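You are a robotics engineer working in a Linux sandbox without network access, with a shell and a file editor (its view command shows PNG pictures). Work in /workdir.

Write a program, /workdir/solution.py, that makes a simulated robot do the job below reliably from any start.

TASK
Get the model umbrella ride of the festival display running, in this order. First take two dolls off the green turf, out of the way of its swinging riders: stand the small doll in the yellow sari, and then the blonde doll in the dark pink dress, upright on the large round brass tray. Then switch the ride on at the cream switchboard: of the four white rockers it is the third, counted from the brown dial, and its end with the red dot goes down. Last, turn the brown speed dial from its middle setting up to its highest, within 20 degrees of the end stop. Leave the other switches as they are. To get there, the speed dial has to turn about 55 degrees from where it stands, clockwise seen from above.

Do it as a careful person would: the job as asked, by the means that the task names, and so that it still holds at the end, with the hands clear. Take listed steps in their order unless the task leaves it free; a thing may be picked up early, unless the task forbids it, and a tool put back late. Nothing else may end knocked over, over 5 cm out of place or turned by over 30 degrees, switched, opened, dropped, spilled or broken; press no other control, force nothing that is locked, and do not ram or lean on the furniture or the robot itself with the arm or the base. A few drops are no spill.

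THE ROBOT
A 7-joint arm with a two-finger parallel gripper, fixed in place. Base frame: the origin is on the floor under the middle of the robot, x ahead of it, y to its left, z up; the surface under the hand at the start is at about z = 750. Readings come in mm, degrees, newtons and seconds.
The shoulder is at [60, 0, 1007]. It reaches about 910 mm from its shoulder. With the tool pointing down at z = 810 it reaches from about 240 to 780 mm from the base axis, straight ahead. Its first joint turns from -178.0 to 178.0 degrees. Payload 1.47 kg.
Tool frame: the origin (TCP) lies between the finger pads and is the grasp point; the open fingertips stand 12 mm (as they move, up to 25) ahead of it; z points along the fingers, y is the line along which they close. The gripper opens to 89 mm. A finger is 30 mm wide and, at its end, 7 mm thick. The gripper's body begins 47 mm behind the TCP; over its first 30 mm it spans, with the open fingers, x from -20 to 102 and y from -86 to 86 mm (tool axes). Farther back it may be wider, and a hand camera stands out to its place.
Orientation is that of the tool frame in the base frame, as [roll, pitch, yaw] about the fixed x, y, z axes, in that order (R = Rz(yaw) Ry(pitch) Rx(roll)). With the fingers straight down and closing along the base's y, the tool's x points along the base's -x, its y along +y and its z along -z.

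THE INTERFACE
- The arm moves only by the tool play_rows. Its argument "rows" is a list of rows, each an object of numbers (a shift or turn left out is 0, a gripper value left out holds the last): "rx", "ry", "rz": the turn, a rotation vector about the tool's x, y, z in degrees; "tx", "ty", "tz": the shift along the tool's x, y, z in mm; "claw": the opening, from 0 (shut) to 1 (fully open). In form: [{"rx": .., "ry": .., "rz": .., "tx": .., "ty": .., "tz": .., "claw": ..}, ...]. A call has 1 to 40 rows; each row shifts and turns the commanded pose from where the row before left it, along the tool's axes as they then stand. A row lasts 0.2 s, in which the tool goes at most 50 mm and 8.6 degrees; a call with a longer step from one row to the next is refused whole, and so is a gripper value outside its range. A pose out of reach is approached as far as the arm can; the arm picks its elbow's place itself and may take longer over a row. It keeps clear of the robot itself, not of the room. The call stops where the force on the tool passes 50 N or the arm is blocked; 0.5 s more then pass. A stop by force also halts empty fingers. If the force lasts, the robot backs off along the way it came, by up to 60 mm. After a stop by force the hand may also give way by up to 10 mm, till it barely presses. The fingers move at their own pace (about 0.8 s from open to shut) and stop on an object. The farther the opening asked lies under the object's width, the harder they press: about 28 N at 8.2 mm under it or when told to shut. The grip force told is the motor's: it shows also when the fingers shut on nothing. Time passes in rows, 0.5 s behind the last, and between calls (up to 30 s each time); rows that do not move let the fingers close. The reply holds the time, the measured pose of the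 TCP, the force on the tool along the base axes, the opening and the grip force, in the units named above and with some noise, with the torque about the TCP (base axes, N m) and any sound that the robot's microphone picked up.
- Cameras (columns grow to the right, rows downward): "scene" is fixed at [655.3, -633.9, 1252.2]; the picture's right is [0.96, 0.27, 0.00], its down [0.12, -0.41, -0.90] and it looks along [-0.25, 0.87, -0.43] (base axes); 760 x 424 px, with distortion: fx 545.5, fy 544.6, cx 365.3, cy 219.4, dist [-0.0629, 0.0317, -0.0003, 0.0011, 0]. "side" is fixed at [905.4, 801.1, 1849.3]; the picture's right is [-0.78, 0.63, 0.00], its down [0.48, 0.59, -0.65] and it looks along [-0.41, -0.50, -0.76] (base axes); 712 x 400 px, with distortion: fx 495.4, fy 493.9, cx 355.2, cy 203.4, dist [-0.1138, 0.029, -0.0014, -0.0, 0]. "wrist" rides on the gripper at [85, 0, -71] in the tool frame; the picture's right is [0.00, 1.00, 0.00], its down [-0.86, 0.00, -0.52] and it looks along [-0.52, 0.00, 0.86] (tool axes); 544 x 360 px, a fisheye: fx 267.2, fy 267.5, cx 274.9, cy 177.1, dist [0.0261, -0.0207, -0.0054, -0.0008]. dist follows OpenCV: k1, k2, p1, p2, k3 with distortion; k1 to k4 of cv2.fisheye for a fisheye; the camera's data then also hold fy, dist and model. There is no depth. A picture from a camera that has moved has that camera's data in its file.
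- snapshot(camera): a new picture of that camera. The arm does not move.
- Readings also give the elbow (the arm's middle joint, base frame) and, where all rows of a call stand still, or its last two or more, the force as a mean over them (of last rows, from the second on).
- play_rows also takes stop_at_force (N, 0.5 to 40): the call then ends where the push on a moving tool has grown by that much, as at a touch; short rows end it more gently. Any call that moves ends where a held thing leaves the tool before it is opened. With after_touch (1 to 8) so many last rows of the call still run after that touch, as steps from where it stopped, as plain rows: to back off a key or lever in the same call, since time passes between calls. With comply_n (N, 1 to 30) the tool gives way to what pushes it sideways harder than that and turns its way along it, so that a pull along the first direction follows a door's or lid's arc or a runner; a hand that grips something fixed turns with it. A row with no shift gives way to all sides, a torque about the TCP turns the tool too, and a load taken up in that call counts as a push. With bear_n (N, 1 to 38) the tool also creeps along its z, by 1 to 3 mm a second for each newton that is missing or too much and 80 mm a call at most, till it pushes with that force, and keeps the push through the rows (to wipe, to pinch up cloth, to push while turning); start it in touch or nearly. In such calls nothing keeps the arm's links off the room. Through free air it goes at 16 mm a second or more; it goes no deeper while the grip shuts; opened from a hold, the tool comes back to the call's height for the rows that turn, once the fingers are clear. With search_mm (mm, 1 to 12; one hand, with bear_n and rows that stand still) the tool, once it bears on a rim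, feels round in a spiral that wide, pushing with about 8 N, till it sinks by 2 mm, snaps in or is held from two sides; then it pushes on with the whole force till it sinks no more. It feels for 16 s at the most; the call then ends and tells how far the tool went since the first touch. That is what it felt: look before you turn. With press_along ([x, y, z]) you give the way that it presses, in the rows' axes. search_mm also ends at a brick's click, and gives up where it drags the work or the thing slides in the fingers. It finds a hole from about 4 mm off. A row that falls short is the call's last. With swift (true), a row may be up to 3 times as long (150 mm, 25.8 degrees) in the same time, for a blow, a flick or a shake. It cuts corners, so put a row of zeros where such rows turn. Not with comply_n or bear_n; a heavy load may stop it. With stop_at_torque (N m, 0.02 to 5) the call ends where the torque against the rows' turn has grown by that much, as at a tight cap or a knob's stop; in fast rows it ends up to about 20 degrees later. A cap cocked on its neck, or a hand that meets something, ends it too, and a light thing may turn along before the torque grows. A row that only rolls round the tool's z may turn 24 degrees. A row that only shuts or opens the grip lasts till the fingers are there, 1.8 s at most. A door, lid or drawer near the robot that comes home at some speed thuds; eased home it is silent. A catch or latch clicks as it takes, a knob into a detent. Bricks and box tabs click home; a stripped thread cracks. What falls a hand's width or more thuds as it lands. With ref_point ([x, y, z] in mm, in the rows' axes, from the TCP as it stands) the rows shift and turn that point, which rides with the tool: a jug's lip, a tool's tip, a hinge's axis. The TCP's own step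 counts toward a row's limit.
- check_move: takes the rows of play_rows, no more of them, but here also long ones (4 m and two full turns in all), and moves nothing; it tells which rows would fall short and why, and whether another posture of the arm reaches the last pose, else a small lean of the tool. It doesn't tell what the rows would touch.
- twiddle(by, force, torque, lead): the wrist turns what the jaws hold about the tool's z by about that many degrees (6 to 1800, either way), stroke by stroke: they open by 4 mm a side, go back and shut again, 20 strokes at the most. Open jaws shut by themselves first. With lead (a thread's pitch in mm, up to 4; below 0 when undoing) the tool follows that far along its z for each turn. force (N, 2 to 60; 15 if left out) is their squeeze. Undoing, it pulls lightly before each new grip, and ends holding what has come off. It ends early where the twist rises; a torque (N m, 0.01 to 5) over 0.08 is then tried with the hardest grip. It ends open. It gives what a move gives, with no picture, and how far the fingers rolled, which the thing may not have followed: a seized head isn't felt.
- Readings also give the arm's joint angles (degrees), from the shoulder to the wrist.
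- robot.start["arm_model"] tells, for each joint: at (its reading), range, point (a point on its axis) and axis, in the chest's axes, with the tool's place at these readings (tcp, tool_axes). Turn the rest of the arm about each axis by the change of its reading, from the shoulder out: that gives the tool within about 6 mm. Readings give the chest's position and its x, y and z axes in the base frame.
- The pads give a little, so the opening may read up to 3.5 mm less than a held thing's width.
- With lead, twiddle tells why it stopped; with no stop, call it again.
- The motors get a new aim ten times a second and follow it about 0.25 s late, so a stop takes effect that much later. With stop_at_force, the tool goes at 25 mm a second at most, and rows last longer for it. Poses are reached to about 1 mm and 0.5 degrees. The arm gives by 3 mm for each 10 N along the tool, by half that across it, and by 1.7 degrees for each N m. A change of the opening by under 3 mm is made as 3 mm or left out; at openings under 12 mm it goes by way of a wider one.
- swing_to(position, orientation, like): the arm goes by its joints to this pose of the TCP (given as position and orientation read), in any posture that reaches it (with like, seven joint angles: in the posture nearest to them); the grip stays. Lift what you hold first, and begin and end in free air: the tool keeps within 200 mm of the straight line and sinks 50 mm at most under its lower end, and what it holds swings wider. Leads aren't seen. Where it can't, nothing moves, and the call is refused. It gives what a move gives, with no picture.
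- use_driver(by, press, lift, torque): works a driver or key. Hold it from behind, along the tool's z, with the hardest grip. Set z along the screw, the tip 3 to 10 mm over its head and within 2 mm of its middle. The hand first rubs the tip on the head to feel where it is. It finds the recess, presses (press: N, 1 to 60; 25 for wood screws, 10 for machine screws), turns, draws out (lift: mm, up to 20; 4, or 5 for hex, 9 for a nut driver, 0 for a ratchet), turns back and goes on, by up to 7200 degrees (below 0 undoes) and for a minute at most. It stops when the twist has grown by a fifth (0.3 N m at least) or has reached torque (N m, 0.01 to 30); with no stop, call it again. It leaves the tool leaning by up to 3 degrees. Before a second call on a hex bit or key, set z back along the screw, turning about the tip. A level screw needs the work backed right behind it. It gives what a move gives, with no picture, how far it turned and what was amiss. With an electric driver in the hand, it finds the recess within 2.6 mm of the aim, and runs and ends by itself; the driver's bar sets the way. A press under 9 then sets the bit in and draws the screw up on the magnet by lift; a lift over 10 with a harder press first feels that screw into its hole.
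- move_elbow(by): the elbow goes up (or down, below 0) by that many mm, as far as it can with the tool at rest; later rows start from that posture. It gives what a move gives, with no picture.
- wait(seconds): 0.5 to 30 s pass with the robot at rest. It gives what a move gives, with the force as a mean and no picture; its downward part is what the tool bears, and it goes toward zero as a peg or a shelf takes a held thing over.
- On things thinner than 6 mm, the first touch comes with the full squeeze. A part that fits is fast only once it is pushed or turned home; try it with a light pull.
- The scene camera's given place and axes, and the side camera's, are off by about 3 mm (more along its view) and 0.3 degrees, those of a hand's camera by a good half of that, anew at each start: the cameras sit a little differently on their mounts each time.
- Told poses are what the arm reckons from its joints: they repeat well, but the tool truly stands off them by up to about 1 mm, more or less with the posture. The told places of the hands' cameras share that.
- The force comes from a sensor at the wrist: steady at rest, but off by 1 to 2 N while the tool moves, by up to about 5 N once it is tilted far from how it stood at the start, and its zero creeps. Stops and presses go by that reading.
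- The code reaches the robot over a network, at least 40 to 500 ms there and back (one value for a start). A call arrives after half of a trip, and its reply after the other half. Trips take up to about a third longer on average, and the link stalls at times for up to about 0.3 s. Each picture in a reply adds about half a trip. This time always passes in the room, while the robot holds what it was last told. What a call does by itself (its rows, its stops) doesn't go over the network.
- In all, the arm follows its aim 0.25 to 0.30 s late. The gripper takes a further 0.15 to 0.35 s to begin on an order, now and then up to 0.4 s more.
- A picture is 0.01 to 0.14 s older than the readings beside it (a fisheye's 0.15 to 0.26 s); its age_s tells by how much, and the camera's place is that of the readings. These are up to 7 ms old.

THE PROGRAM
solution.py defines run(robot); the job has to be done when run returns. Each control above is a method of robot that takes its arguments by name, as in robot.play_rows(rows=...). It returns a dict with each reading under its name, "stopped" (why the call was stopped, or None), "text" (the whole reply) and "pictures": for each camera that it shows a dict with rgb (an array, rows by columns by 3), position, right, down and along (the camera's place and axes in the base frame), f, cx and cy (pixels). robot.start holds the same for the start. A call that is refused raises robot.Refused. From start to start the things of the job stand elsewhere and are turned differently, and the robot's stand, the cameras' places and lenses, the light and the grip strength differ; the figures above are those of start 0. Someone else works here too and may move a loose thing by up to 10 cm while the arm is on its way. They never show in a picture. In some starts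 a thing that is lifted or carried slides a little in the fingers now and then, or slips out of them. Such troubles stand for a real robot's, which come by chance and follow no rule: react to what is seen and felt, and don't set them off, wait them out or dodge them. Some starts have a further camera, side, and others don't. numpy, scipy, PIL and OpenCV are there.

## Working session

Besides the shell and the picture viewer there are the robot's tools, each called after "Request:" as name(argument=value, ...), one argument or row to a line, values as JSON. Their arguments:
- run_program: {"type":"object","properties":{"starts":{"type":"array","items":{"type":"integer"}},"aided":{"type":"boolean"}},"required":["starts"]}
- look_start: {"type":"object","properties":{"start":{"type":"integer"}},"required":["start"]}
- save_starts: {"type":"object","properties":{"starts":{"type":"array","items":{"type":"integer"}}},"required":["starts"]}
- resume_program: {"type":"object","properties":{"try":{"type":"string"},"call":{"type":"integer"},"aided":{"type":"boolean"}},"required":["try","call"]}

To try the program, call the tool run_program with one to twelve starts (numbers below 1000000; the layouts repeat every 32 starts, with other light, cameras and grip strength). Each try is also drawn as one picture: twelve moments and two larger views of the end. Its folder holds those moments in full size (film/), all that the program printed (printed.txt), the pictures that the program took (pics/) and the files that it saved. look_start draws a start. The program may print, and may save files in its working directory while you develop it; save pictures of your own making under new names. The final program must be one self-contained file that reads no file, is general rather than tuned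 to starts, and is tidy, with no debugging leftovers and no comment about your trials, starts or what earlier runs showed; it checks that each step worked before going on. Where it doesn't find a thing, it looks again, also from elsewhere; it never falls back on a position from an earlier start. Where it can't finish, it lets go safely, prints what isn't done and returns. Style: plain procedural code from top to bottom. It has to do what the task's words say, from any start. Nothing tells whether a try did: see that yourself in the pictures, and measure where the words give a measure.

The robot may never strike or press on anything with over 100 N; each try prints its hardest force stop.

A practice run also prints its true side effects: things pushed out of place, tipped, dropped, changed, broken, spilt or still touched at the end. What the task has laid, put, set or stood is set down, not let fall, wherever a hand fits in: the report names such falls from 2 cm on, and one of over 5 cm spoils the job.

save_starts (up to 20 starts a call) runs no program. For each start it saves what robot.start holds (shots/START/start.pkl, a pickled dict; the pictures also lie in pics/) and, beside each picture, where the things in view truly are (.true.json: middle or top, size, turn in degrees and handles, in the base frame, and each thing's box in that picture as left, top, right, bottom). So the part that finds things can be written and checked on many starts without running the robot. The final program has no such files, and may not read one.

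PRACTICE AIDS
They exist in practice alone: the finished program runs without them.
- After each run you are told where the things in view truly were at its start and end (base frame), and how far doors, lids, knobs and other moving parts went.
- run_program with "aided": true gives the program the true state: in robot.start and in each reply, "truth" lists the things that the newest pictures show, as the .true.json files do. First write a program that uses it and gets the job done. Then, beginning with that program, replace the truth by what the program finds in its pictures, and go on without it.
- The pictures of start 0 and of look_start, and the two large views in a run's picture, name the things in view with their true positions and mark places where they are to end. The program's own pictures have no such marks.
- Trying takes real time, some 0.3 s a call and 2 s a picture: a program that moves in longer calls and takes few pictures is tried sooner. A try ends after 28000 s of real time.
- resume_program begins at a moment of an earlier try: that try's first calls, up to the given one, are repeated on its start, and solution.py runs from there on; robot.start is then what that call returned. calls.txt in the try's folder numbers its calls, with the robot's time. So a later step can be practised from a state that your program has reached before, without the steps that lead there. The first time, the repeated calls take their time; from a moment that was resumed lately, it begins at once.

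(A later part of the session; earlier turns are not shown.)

View /workdir/dev/m_scene_0.png

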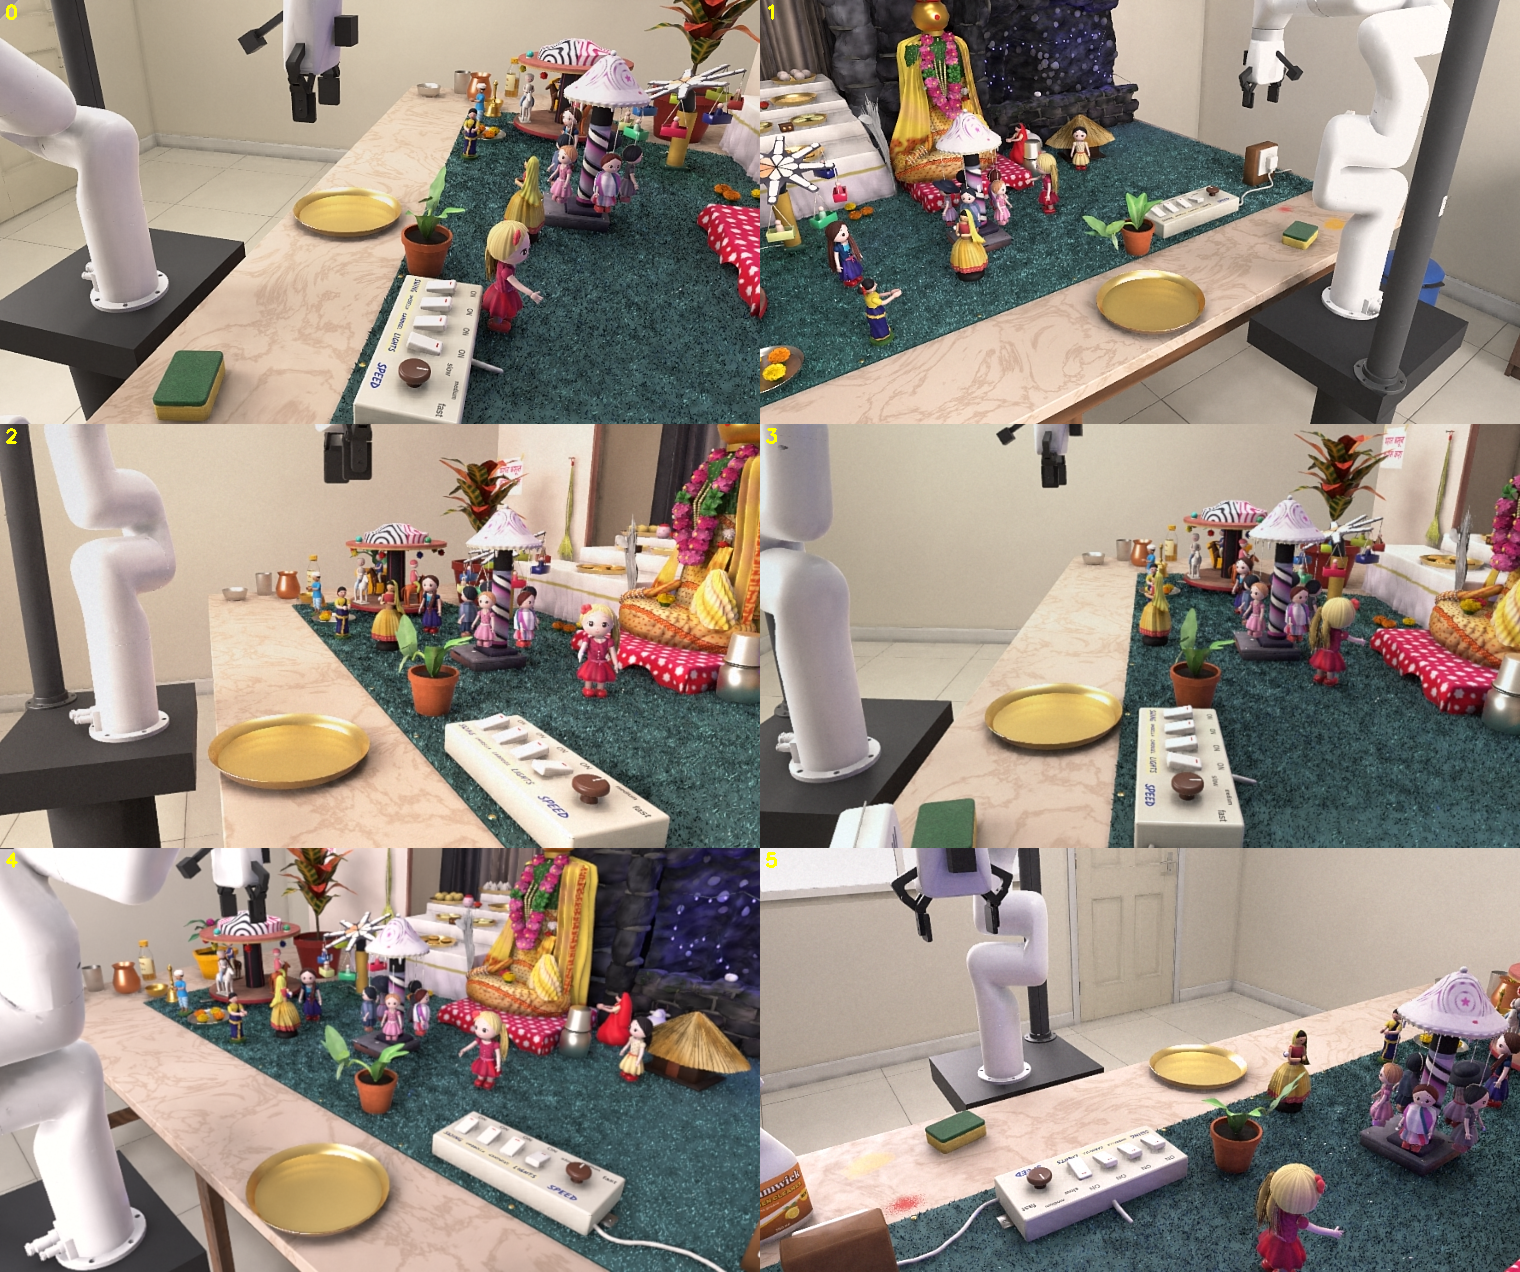

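View /workdir/dev/m_wrist_0.png

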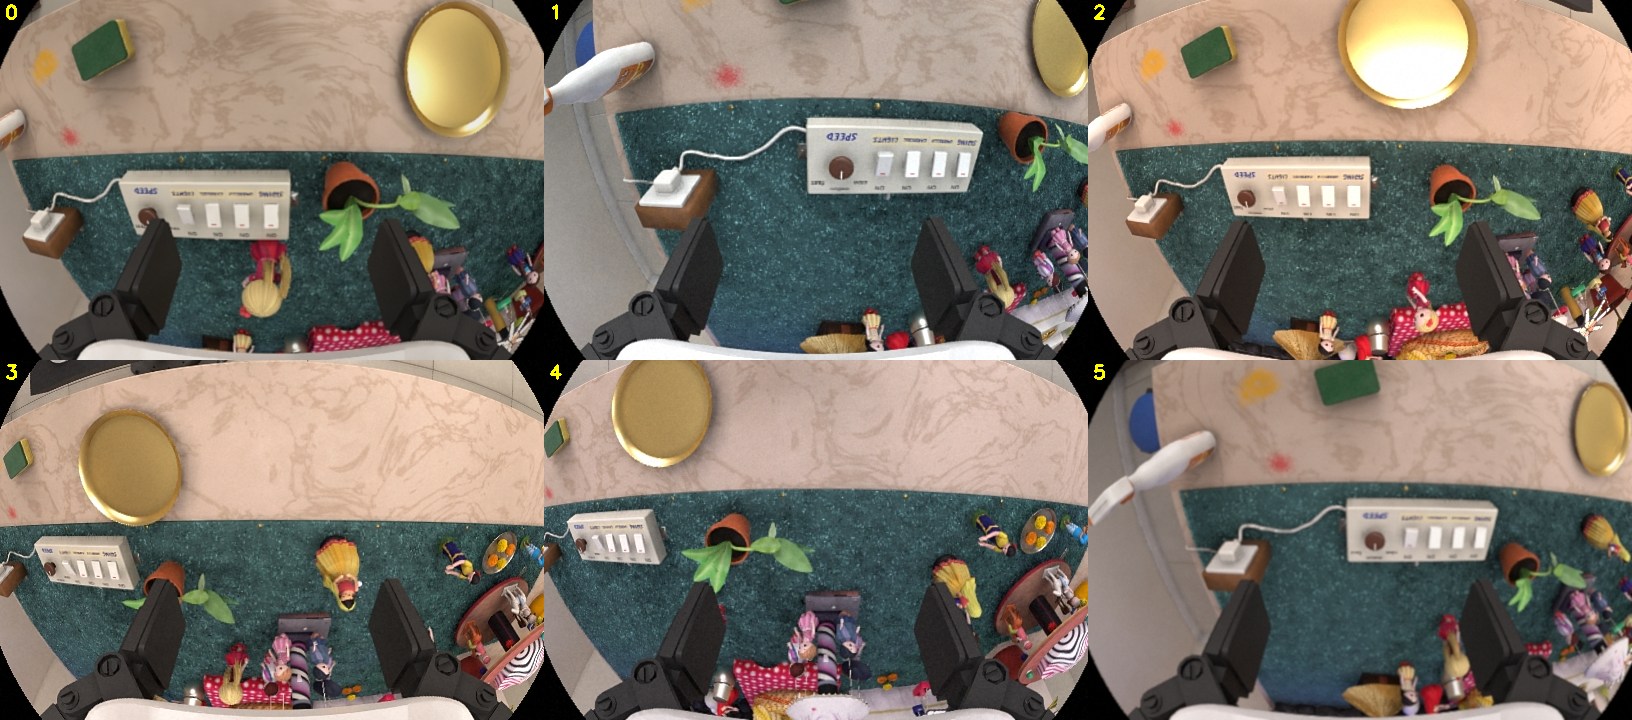

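View /workdir/dev/m_scene_6.png

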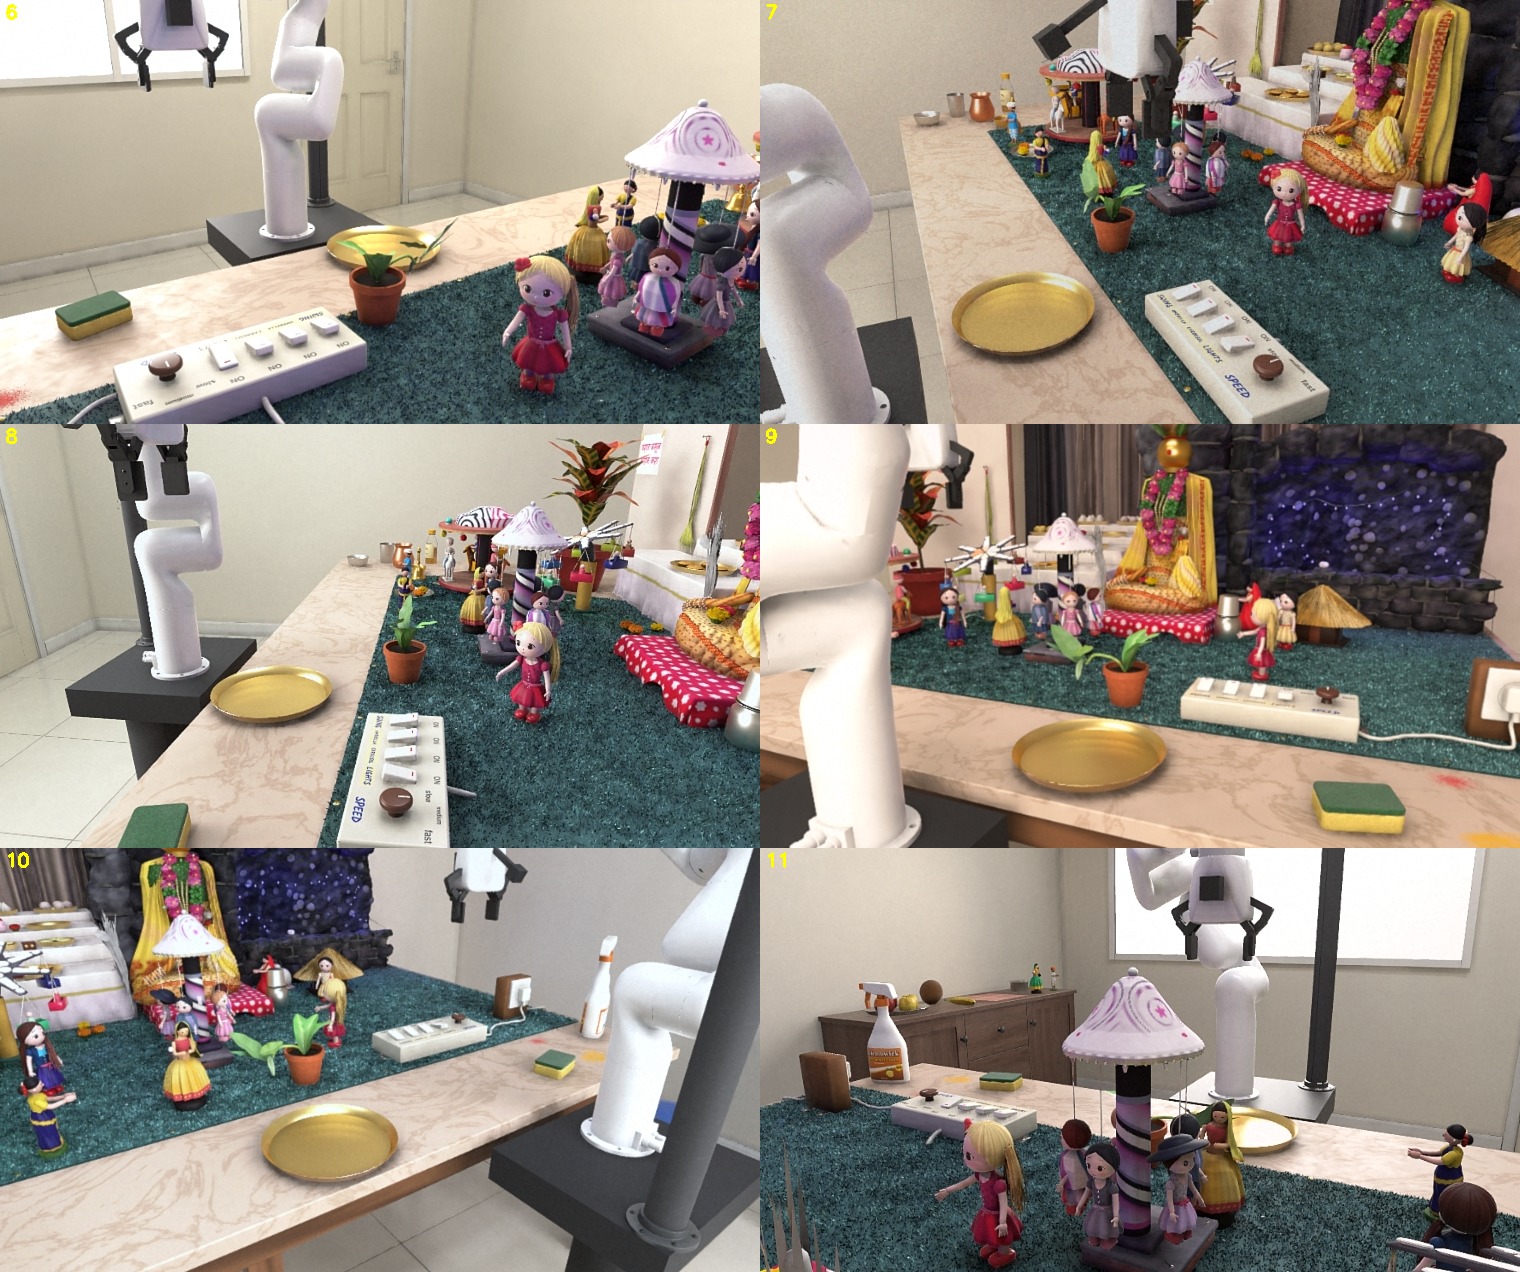

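View /workdir/dev/m_side_6.png

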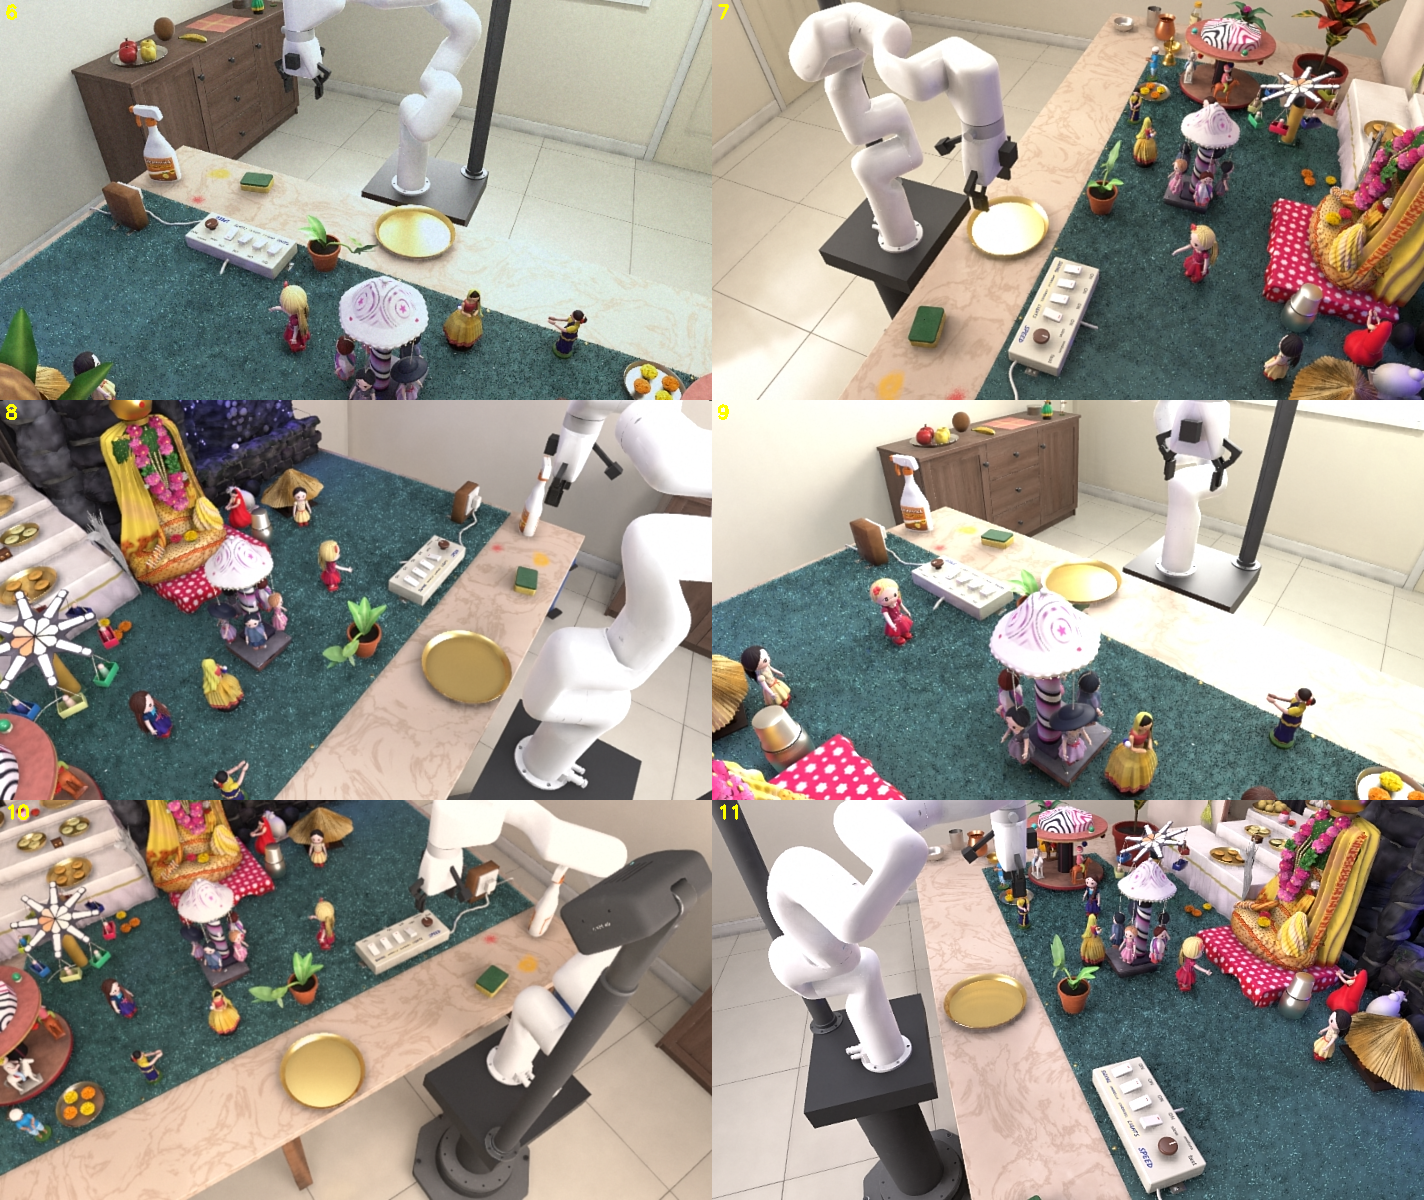

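```bash
cd /workdir; cat > solution.py <<'E'
import numpy as np, pickle, time, os, sys
from scipy.spatial.transform import Rotation as Rot

def tool_R(az, tilt, up):
    a, t = np.radians([az, tilt])
    z = np.array([np.sin(t)*np.cos(a), np.sin(t)*np.sin(a), -np.cos(t)])
    x = np.array([np.cos(t)*np.cos(a), np.cos(t)*np.sin(a), np.sin(t)]) * (1 if up else -1)
    return np.column_stack([x, np.cross(z, x), z])

def run(robot):
    print(os.getcwd(), os.listdir('.'), sys.version, [m for m in dir(robot) if not m.startswith('_')])
    print(robot.start.keys()); print(robot.start['truth'])
    t=time.time()
    r = robot.play_rows(rows=[{'tz':-40},{'tz':-40},{'tz':-20}])
    print(time.time()-t, r.keys(), r['text'], r['pictures'].keys())
    t=time.time()
    r = robot.check_move(rows=[{'tx':-600}])
    print(time.time()-t, r)
    t=time.time()
    r = robot.snapshot(camera='wrist')
    print(time.time()-t, r.keys(), r['text'], r['pictures'].keys())
    log=[]
    for p,az,tilt,up in [((450,70,1150),0,0,False),((500,70,1150),0,20,False),((500,250,1150),30,20,False),((560,60,1000),0,30,False),((560,60,1150),0,30,False),((500,200,1150),20,50,True),((600,100,1100),20,60,True)]:
        R=tool_R(az,tilt,up)
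        t=time.time()
        try:
            r=robot.swing_to(position=list(p),orientation=Rot.from_matrix(R).as_euler('xyz',degrees=True).tolist())
        except robot.Refused as e:
            print('refused',e); continue
        print(time.time()-t,r['text'])
        for c in ['wrist','scene']:
            r=robot.snapshot(camera=c); log.append(r)
    pickle.dump(log,open('log.pkl','wb'))
E
```

```text
(no output)
```

Request:
run_program(
  starts=[0],
  aided=true,
)

```text
start 0: the program ran to its end; ended at 19 s after 24 calls; force stops 0; side effects: none; picture: runs/002_start0/film.png
truly, at the start (base frame, mm): yellow sari doll middle [690.0, 356.0, 841.0], turned -89.0 degrees; large brass tray middle [329.0, 372.0, 760.0], turned -178.0 degrees; blonde doll middle [664.0, 60.0, 842.0], turned 87.0 degrees; umbrella switch middle [574.0, 18.0, 802.0], turned to -0.0 degrees (shut 0.0, open 24.0); speed dial middle [575.0, -143.0, 813.0], turned to 60.0 degrees (shut 0.0, open 120.0); small potted plant middle [541.0, 236.0, 825.0], turned -90.0 degrees; swing switch middle [574.0, 65.0, 802.0], turned to -0.0 degrees (shut 0.0, open 24.0); carousel switch middle [574.0, -29.0, 802.0], turned to -0.0 degrees (shut 0.0, open 24.0); lights switch middle [576.0, -76.0, 802.0], turned to 24.0 degrees (shut 0.0, open 24.0); blonde doll's left arm middle [668.0, 82.0, 841.0], turned to 6.0 degrees (shut 0.0, open 130.0); blonde doll's right arm middle [680.0, 26.0, 851.0], turned to 62.0 degrees (shut 0.0, open 130.0); sponge middle [300.0, -190.0, 766.0]
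truly, at the end (base frame, mm): yellow sari doll middle [690.0, 356.0, 841.0], turned -89.0 degrees; large brass tray middle [329.0, 372.0, 760.0], turned -178.0 degrees; blonde doll middle [664.0, 60.0, 842.0], turned 87.0 degrees; umbrella switch middle [574.0, 18.0, 802.0], turned to -0.0 degrees (shut 0.0, open 24.0); speed dial middle [575.0, -143.0, 813.0], turned to 60.0 degrees (shut 0.0, open 120.0); blonde doll's left arm middle [668.0, 82.0, 841.0], turned to 6.0 degrees (shut 0.0, open 130.0); blonde doll's right arm middle [680.0, 26.0, 851.0], turned to 62.0 degrees (shut 0.0, open 130.0); swing switch middle [574.0, 65.0, 802.0], turned to -0.0 degrees (shut 0.0, open 24.0); small potted plant middle [541.0, 236.0, 825.0], turned -90.0 degrees; carousel switch middle [574.0, -29.0, 802.0], turned to -0.0 degrees (shut 0.0, open 24.0); lights switch middle [576.0, -76.0, 802.0], turned to 24.0 degrees (shut 0.0, open 24.0); umbrella ride canopy middle [812.0, 469.0, 1041.0], turned to -0.0 degrees (shut 0.0, open 360.0); rose-frocked doll rider middle [756.0, 428.0, 868.0], turned to -0.0 degrees (shut -70.0, open 70.0); floral-frocked doll rider middle [833.0, 403.0, 868.0], turned to -0.0 degrees (shut -70.0, open 70.0)
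truly, parts that move: umbrella switch turns from 0 (shut) to 24 (open) degrees: -0 at the start, -0 to -0 on the way, -0 at the end; speed dial turns from 0 (shut) to 120 (open) degrees: 60 at the start, 60 to 60 on the way, 60 at the end; swing switch turns from 0 (shut) to 24 (open) degrees: -0 at the start, -0 to -0 on the way, -0 at the end; carousel switch turns from 0 (shut) to 24 (open) degrees: -0 at the start, -0 to -0 on the way, -0 at the end; lights switch turns from 0 (shut) to 24 (open) degrees: 24 at the start, 24 to 24 on the way, 24 at the end; blonde doll's left arm turns from 0 (shut) to 130 (open) degrees: 6 at the start, 6 to 6 on the way, 6 at the end; blonde doll's right arm turns from 0 (shut) to 130 (open) degrees: 62 at the start, 62 to 62 on the way, 62 at the end; umbrella ride canopy turns from 0 (shut) to 360 (open) degrees: -0 at the start, -0 to -0 on the way, -0 at the end
-28.9, -53.3, 99.6, -22.7, 98.3, -148.5]
elbow: [91.1, -117.9, 1279.2]
chest position: [-0.1, -0.0, 1007.1]
chest axes: [[1.0, 0.0, 0.0], [0.0, 1.0, 0.0], [0.0, 0.0, 1.0]]
0.8434224128723145 clock: 4.7
position: [500.0, 70.6, 1150.0]
orientation: [179.9, 19.8, -179.7]
wrist_force: [0.0, 0.3, -0.7]
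torque: [-0.08, -0.03, -0.01]
gripper_width: 88.8
grasp_force: 0.2
joint angles: [75.9, -34.6, -45.2, 112.0, -35.1, 77.3, -144.6]
elbow: [63.0, -140.9, 1269.0]
chest position: [-0.1, -0.0, 1007.1]
chest axes: [[1.0, 0.0, 0.0], [0.0, 1.0, 0.0], [0.0, 0.0, 1.0]]
1.2653324604034424 clock: 7.3
position: [500.6, 248.2, 1149.5]
orientation: [179.9, 20.1, -149.9]
wrist_force: [-0.1, 0.3, -0.7]
torque: [-0.06, -0.03, 0.01]
gripper_width: 88.8
grasp_force: 0.1
joint angles: [96.5, -19.7, -55.4, 103.5, -20.9, 68.6, -165.9]
elbow: [111.0, -66.0, 1292.9]
chest position: [-0.1, -0.0, 1007.1]
chest axes: [[1.0, 0.0, 0.0], [0.0, 1.0, 0.0], [0.0, 0.0, 1.0]]
1.3348915576934814 clock: 10.2
position: [560.0, 60.3, 999.9]
orientation: [180.0, 30.0, 180.0]
wrist_force: [-0.5, 0.2, -1.3]
torque: [-0.05, -0.14, 0.02]
gripper_width: 88.8
grasp_force: 0.0
joint angles: [70.8, -24.3, -59.3, 133.6, -45.5, 36.1, -139.5]
elbow: [70.8, -106.0, 1285.0]
chest position: [-0.1, -0.0, 1007.1]
chest axes: [[1.0, 0.0, 0.0], [0.0, 1.0, 0.0], [0.0, 0.0, 1.0]]
0.8260269165039062 clock: 12.1
position: [559.5, 59.9, 1150.5]
orientation: [179.9, 30.1, -180.0]
wrist_force: [-0.6, 0.3, -1.1]
torque: [-0.07, -0.12, 0.02]
gripper_width: 88.8
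grasp_force: 0.0
joint angles: [70.9, -28.8, -48.4, 113.9, -36.6, 60.2, -147.7]
elbow: [61.0, -117.0, 1280.9]
chest position: [-0.1, -0.0, 1007.1]
chest axes: [[1.0, 0.0, 0.0], [0.0, 1.0, 0.0], [0.0, 0.0, 1.0]]
1.9658277034759521 clock: 16.1
position: [500.6, 200.3, 1149.8]
orientation: [-179.9, -50.1, 19.7]
wrist_force: [-0.4, 0.7, -1.2]
torque: [-0.09, -0.12, -0.01]
gripper_width: 88.8
grasp_force: 0.0
joint angles: [-4.3, -34.0, 26.6, 138.0, 26.2, 24.1, -13.8]
elbow: [-63.0, 32.9, 1276.1]
chest position: [-0.1, -0.0, 1007.1]
chest axes: [[1.0, 0.0, 0.0], [0.0, 1.0, 0.0], [0.0, 0.0, 1.0]]
1.4003100395202637 clock: 18.7
position: [600.1, 100.5, 1100.1]
orientation: [-179.9, -60.1, 20.1]
wrist_force: [-0.3, 1.0, -1.4]
torque: [-0.09, -0.13, -0.03]
gripper_width: 88.8
grasp_force: 0.1
joint angles: [47.7, -17.4, -30.4, 138.3, 39.9, -4.3, -48.2]
elbow: [50.0, -51.0, 1300.1]
chest position: [-0.1, -0.0, 1007.1]
chest axes: [[1.0, 0.0, 0.0], [0.0, 1.0, 0.0], [0.0, 0.0, 1.0]]
```

```bash
cd /workdir; ls -R runs/002_start0 | head -70; head -c 5000 runs/002_start0/printed.txt | cut -c1-900; cat runs/002_start0/calls.txt | cut -c1-200 | head
```

```text
runs/002_start0:
calls.txt
film
film.png
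log.pkl
pics
printed.txt
solution.py

runs/002_start0/film:
00_0s.png
01_3s.png
02_3s.png
03_5s.png
04_8s.png
05_11s.png
06_11s.png
07_13s.png
08_17s.png
09_19s.png
10_19s.png
11_19s.png

runs/002_start0/pics:
000_scene.json
000_scene.png
000_side.json
000_side.png
000_wrist.json
000_wrist.png
003_wrist.json
003_wrist.png
005_wrist.json
005_wrist.png
006_scene.json
006_scene.png
008_wrist.json
008_wrist.png
009_scene.json
009_scene.png
011_wrist.json
011_wrist.png
012_scene.json
012_scene.png
014_wrist.json
014_wrist.png
015_scene.json
015_scene.png
017_wrist.json
017_wrist.png
018_scene.json
018_scene.png
020_wrist.json
020_wrist.png
021_scene.json
021_scene.png
023_wrist.json
023_wrist.png
024_scene.json
024_scene.png
/workdir/runs/002_start0 ['.link', 'solution.py', 'printed.txt', 'pics'] 3.13.15 (main, Aug  5 2026, 12:25:43) [GCC 15.3.0] ['Refused', 'start']
dict_keys(['stopped', 'text', 'clock', 'position', 'orientation', 'wrist_force', 'torque', 'gripper_width', 'grasp_force', 'joint angles', 'elbow', 'chest position', 'chest axes', 'truth', 'pictures', 'arm_model'])
[{'name': 'yellow sari doll', 'centre': [690.0, 356.0, 841.0], 'size': [85.0, 75.0, 170.0], 'yaw': -89.0, 'tilt': 0, 'foot_top_z': [756.0, 926.0]}, {'name': 'large brass tray', 'centre': [329.0, 372.0, 760.0], 'size': [230.0, 230.0, 20.0], 'yaw': -178.0, 'tilt': 0, 'foot_top_z': [750.0, 770.0]}, {'name': 'blonde doll', 'centre': [664.0, 60.0, 842.0], 'size': [76.0, 61.0, 172.0], 'yaw': 87.0, 'tilt': 0, 'foot_top_z': [756.0, 928.0]}, {'name': 'umbrella switch', 'centre': [574.0, 18.0, 802.0], 'handles': [[573.0, 18.0, 808.0]], 'moves': 'turns', 'axis': [0.0, 1.0, 0.0], 'pivot': [575.0, 18.0, 800.0], 'now': -0.0, 'shut_open': [0.0, 24.0]}, {'name': 'speed dial', 'centre': [575.0, -143.0, 813.0], 'handles':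 [[575.0, -143.0, 816.0]], 'moves': 'turns', 'axis': [0.0, 0.0, -1.0], 'pivot': [575.0, -143.0, 798.0], 'now': 60.0, 'shut_open': [0.0, 120.0]}, {'name': 'small potted plant', 'centre': [
0.8225078582763672 dict_keys(['stopped', 'text', 'clock', 'position', 'orientation', 'wrist_force', 'torque', 'gripper_width', 'grasp_force', 'joint angles', 'elbow', "joints allow a turn about the tool's z of", 'chest position', 'chest axes', 'truth', 'pictures']) clock: 1.3
position: [384.2, 72.0, 1165.9]
orientation: [-180.0, 0.1, -179.9]
wrist_force: [0.2, 0.3, -0.2]
torque: [-0.05, 0.01, -0.01]
gripper_width: 88.8
grasp_force: 0.1
joint angles: [78.8, -38.7, -39.5, 106.4, -24.2, 103.9, -140.2]
elbow: [63.0, -155.1, 1260.9]
joints allow a turn about the tool's z of: [350.0, -80.0]
chest position: [-0.1, -0.0, 1007.1]
chest axes: [[1.0, 0.0, 0.0], [0.0, 1.0, 0.0], [0.0, 0.0, 1.0]] dict_keys([])
0.28370094299316406 {'stopped': None, 'text': 'would fall short: row 1 (row 1: joint 1 at its end (1 is at the shoulder); short by 346.0 mm and 0.0 degrees; no clear posture reaches the last pose from here)', 'would fall short': 'row 1 (row 1: joint 1 at its end (1 is at the shoulder); short by 346.0 mm and 0.0 degrees; no clear posture reaches the last pose from here)', 'truth': [{'name': 'yellow sari doll', 'centre': [690.0, 356.0, 841.0], 'size': [85.0, 75.0, 170.0], 'yaw': -89.0, 'tilt': 0, 'foot_top_z': [756.0, 926.0]}, {'name': 'large brass tray', 'centre': [329.0, 372.0, 760.0], 'size': [230.0, 230.0, 20.0], 'yaw': -178.0, 'tilt': 0, 'foot_top_z': [750.0, 770.0]}, {'name': 'blonde doll', 'centre': [664.0, 60.0, 842.0], 'size': [76.0, 61.0, 172.0], 'yaw': 87.0, 'tilt': 0, 'foot_top_z': [756.0, 928.0]}, {'name': 'umbrella switch', 'centre': [574.0, 18.0, 802.0], 'handles': [[573.0, 
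1 1.3 s play_rows
2 1.4 s check_move
3 1.6 s snapshot
4 2.9 s swing_to
5 3.0 s snapshot
6 3.3 s snapshot
7 4.7 s swing_to
8 4.8 s snapshot
9 5.1 s snapshot
10 7.3 s swing_to
```

View /workdir/runs/002_start0/film.png

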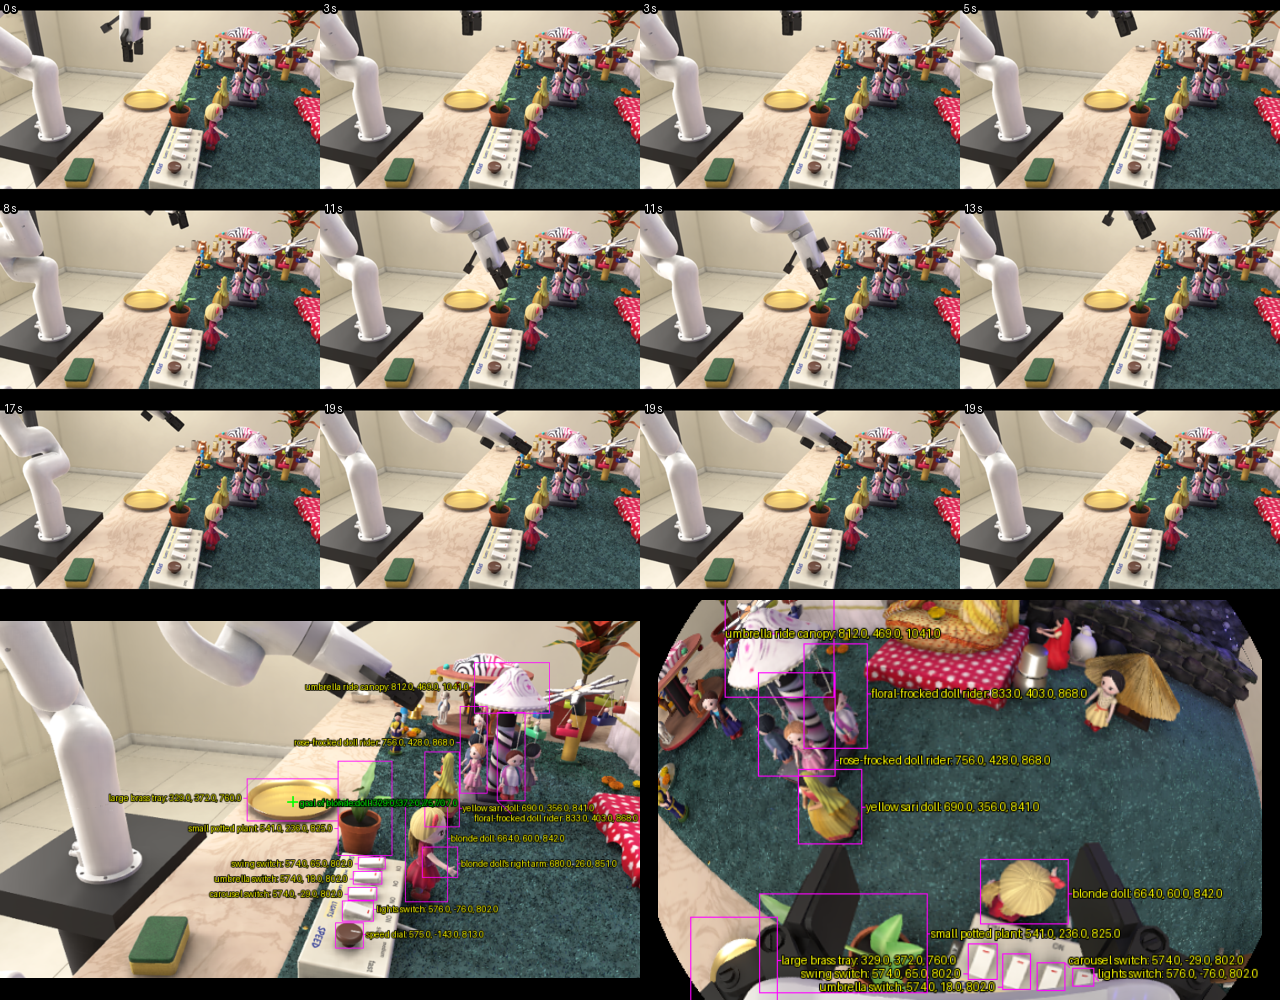

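```bash
cd /workdir; cat > dev/kin.py <<'E'
import numpy as np
from scipy.spatial.transform import Rotation as Rot

def tool_R(az, tilt, up):
    a, t = np.radians([az, tilt])
    z = np.array([np.sin(t)*np.cos(a), np.sin(t)*np.sin(a), -np.cos(t)])
    x = np.array([np.cos(t)*np.cos(a), np.cos(t)*np.sin(a), np.sin(t)]) * (1 if up else -1)
    return np.column_stack([x, np.cross(z, x), z])

def project(pic, P):
    P = np.asarray(P, float) - pic['position']
    x, y, z = P @ pic['right'], P @ pic['down'], P @ pic['along']
    k = pic['dist']
    if pic['model'] == 'fisheye':
        r = np.hypot(x, y) + 1e-9
        t = np.arctan2(r, z); t2 = t*t
        s = t*(1+t2*(k[0]+t2*(k[1]+t2*(k[2]+t2*k[3]))))/r
        u, v = x*s, y*s
    else:
        x, y = x/z, y/z
        r2 = x*x+y*y
        s = 1+r2*(k[0]+r2*(k[1]+r2*k[4]))
        u = x*s+2*k[2]*x*y+k[3]*(r2+2*x*x)
        v = y*s+k[2]*(r2+2*y*y)+2*k[3]*x*y
    return np.stack([pic['cx']+pic['f']*u, pic['cy']+pic['fy']*v], -1)
E
cat > dev/e1.py <<'E'
import pickle
def run(robot):
    T={t['name']:t for t in robot.start['truth']}
    r = robot.play_rows(rows=[{'tz':-40},{'tz':-40}])
    log=[]
    b=np.array(T['blonde doll']['centre']); s=np.array(T['yellow sari doll']['centre'])
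    def go(p,R):
        try:
            robot.swing_to(position=list(map(float,p)),orientation=Rot.from_matrix(R).as_euler('xyz',degrees=True).tolist())
            return True
        except robot.Refused as e:
            print('refused',p,e); return False
    name,c=('blonde',b) if b[0]<720 else ('sari',s)
    az0=np.degrees(np.arctan2(c[1],c[0]-60))
    for tilt,azs in [(0,[-90,-45,0,45,90]),(25,[100,60,30,0,-30,-60,-100]),(50,[-70,-35,0,35,70])]:
        for az in azs:
            R=tool_R(az0+az,tilt,False)
            p=c+[0,0,60]-R[:,2]*(75 if tilt<40 else 70)
            if go(p+[0,0,90],R) and go(p,R):
                robot.wait(seconds=0.5)
                r=robot.snapshot(camera='wrist'); log.append(r); print(tilt,az,r['joint angles'],r['wrist_force'])
                robot.play_rows(rows=[dict(zip(('tx','ty','tz'),map(float,R.T@[0,0,45])))]*2)
    pickle.dump(log,open('log.pkl','wb'))
E
cat dev/kin.py dev/e1.py > solution.py
```

```text
(no output)
```

Request:
run_program(
  starts=[0,13],
  aided=true,
)

```text
start 0: the program crashed; ended at 6 s after 5 calls; force stops 0; side effects: none; picture: runs/003_start0/film.png
truly, at the start (base frame, mm): yellow sari doll middle [690.0, 356.0, 841.0], turned -89.0 degrees; large brass tray middle [329.0, 372.0, 760.0], turned -178.0 degrees; blonde doll middle [664.0, 60.0, 842.0], turned 87.0 degrees; umbrella switch middle [574.0, 18.0, 802.0], turned to -0.0 degrees (shut 0.0, open 24.0); speed dial middle [575.0, -143.0, 813.0], turned to 60.0 degrees (shut 0.0, open 120.0); small potted plant middle [541.0, 236.0, 825.0], turned -90.0 degrees; swing switch middle [574.0, 65.0, 802.0], turned to -0.0 degrees (shut 0.0, open 24.0); carousel switch middle [574.0, -29.0, 802.0], turned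 to -0.0 degrees (shut 0.0, open 24.0); lights switch middle [576.0, -76.0, 802.0], turned to 24.0 degrees (shut 0.0, open 24.0); blonde doll's left arm middle [668.0, 82.0, 841.0], turned to 6.0 degrees (shut 0.0, open 130.0); blonde doll's right arm middle [680.0, 26.0, 851.0], turned to 62.0 degrees (shut 0.0, open 130.0); sponge middle [300.0, -190.0, 766.0]
truly, at the end (base frame, mm): yellow sari doll middle [690.0, 356.0, 841.0], turned -89.0 degrees; large brass tray middle [329.0, 372.0, 760.0], turned -178.0 degrees; blonde doll middle [664.0, 60.0, 842.0], turned 87.0 degrees; umbrella switch middle [574.0, 18.0, 802.0], turned to -0.0 degrees (shut 0.0, open 24.0); speed dial middle [575.0, -143.0, 813.0], turned to 60.0 degrees (shut 0.0, open 120.0); blonde doll's right arm middle [680.0, 26.0, 851.0], turned to 62.0 degrees (shut 0.0, open 130.0); blonde doll's left arm middle [668.0, 82.0, 841.0], turned to 6.0 degrees (shut 0.0, open 130.0); swing switch middle [574.0, 65.0, 802.0], turned to -0.0 degrees (shut 0.0, open 24.0); carousel switch middle [574.0, -29.0, 802.0], turned to -0.0 degrees (shut 0.0, open 24.0); lights switch middle [576.0, -76.0, 802.0], turned to 24.0 degrees (shut 0.0, open 24.0); small potted plant middle [541.0, 236.0, 825.0], turned -90.0 degrees; rose-frocked doll rider middle [756.0, 428.0, 868.0], turned to -0.0 degrees (shut -70.0, open 70.0); floral-frocked doll rider middle [833.0, 403.0, 868.0], turned to -0.0 degrees (shut -70.0, open 70.0); umbrella ride canopy middle [812.0, 469.0, 1041.0], turned to -0.0 degrees (shut 0.0, open 360.0); dark-haired doll's left arm middle [1069.0, -44.0, 833.0], turned to 10.0 degrees (shut 0.0, open 130.0); ride switchboard cord middle [569.0, -324.0, 765.0]
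truly, parts that move: umbrella switch turns from 0 (shut) to 24 (open) degrees: -0 at the start, -0 to -0 on the way, -0 at the end; speed dial turns from 0 (shut) to 120 (open) degrees: 60 at the start, 60 to 60 on the way, 60 at the end; swing switch turns from 0 (shut) to 24 (open) degrees: -0 at the start, -0 to -0 on the way, -0 at the end; carousel switch turns from 0 (shut) to 24 (open) degrees: -0 at the start, -0 to -0 on the way, -0 at the end; lights switch turns from 0 (shut) to 24 (open) degrees: 24 at the start, 24 to 24 on the way, 24 at the end; blonde doll's left arm turns from 0 (shut) to 130 (open) degrees: 6 at the start, 6 to 6 on the way, 6 at the end; blonde doll's right arm turns from 0 (shut) to 130 (open) degrees: 62 at the start, 62 to 62 on the way, 62 at the end; rose-frocked doll rider turns from -70 (shut) to 70 (open) degrees: -0 at the start, -0 to -0 on the way, -0 at the end
Traceback (most recent call last):
  File "solution.py", line 46, in run
    r=robot.snapshot(camera='wrist'); log.append(r); print(tilt,az,r['joint angles'],r['wrist_force'])
                                                                   ~^^^^^^^^^^^^^^^^
KeyError: 'joint angles'

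start 13: the program crashed; ended at 9 s after 11 calls; force stops 0; side effects: none; picture: runs/003_start13/film.png
truly, at the start (base frame, mm): yellow sari doll middle [534.0, 527.0, 841.0], turned 179.0 degrees; large brass tray middle [368.0, 57.0, 760.0], turned -6.0 degrees; blonde doll middle [898.0, -74.0, 842.0], turned -110.0 degrees; umbrella switch middle [574.0, -132.0, 802.0], turned to -0.0 degrees (shut 0.0, open 24.0); speed dial middle [575.0, -293.0, 813.0], turned to 60.0 degrees (shut 0.0, open 120.0); sponge middle [300.0, -340.0, 766.0]; carousel switch middle [574.0, -179.0, 802.0], turned to -0.0 degrees (shut 0.0, open 24.0); lights switch middle [576.0, -226.0, 802.0], turned to 24.0 degrees (shut 0.0, open 24.0)
truly, at the end (base frame, mm): yellow sari doll middle [534.0, 527.0, 841.0], turned 179.0 degrees; large brass tray middle [368.0, 57.0, 760.0], turned -6.0 degrees; blonde doll middle [898.0, -74.0, 842.0], turned -110.0 degrees; umbrella switch middle [574.0, -132.0, 802.0], turned to -0.0 degrees (shut 0.0, open 24.0); speed dial middle [575.0, -293.0, 813.0], turned to 60.0 degrees (shut 0.0, open 120.0); clay dancer figurine middle [541.0, 637.0, 823.0], turned 2.0 degrees; blue-frocked doll rider middle [756.0, 360.0, 868.0], turned to -0.0 degrees (shut -70.0, open 70.0); purple-frocked doll's right arm middle [775.0, 666.0, 841.0], turned to 2.0 degrees (shut 0.0, open 130.0); purple-frocked doll's left arm middle [803.0, 627.0, 841.0], turned to 8.0 degrees (shut 0.0, open 130.0); purple-frocked doll middle [787.0, 646.0, 835.0], turned -52.0 degrees; rose-frocked doll rider middle [756.0, 278.0, 868.0], turned to -0.0 degrees (shut -70.0, open 70.0); black-hatted doll rider middle [833.0, 384.0, 884.0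], turned to 0.0 degrees (shut -70.0, open 70.0); umbrella ride canopy middle [812.0, 319.0, 1041.0], turned to -0.0 degrees (shut 0.0, open 360.0); orange marigold middle [578.0, 823.0, 773.0], turned -90.0 degrees; floral-frocked doll rider middle [833.0, 253.0, 868.0], turned to -0.0 degrees (shut -70.0, open 70.0); yellow marigold middle [533.0, 836.0, 773.0], turned -90.0 degrees
truly, parts that move: umbrella switch turns from 0 (shut) to 24 (open) degrees: -0 at the start, -0 to -0 on the way, -0 at the end; speed dial turns from 0 (shut) to 120 (open) degrees: 60 at the start, 60 to 60 on the way, 60 at the end; carousel switch turns from 0 (shut) to 24 (open) degrees: -0 at the start, -0 to -0 on the way, -0 at the end; lights switch turns from 0 (shut) to 24 (open) degrees: 24 at the start, 24 to 24 on the way, 24 at the end; blue-frocked doll rider turns from -70 (shut) to 70 (open) degrees: -0 at the start, -0 to -0 on the way, -0 at the end; umbrella ride canopy turns from 0 (shut) to 360 (open) degrees: -0 at the start, -0 to -0 on the way, -0 at the end; black-hatted doll rider turns from -70 (shut) to 70 (open) degrees: 0 at the start, 0 to 0 on the way, 0 at the end; purple-frocked doll's right arm turns from 0 (shut) to 130 (open) degrees: 2 at the start, 2 to 2 on the way, 2 at the end
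refused [ 534.  527. 1066.] it found no way there; nothing moved
refused [ 534.  527. 1066.] it found no way there; nothing moved
refused [ 534.  527. 1066.] it found no way there; nothing moved
refused [ 534.  527. 1066.] it found no way there; nothing moved
refused [ 534.  527. 1066.] it found no way there; nothing moved
refused [ 560.88907489  510.21794114 1058.97308403] it found no way there; nothing moved
Traceback (most recent call last):
  File "solution.py", line 46, in run
    r=robot.snapshot(camera='wrist'); log.append(r); print(tilt,az,r['joint angles'],r['wrist_force'])
                                                                   ~^^^^^^^^^^^^^^^^
KeyError: 'joint angles'
```

```bash
cd /workdir; sed -i "s/; print(tilt,az,r\['joint angles'\],r\['wrist_force'\])/; print(tilt,az,r.keys())/; s/p+\[0,0,90\]/p+[0,0,50]/; s/R.T@\[0,0,45\]/R.T@[0,0,25]/" dev/e1.py; cat dev/kin.py dev/e1.py > solution.py
```

```text
(no output)
```

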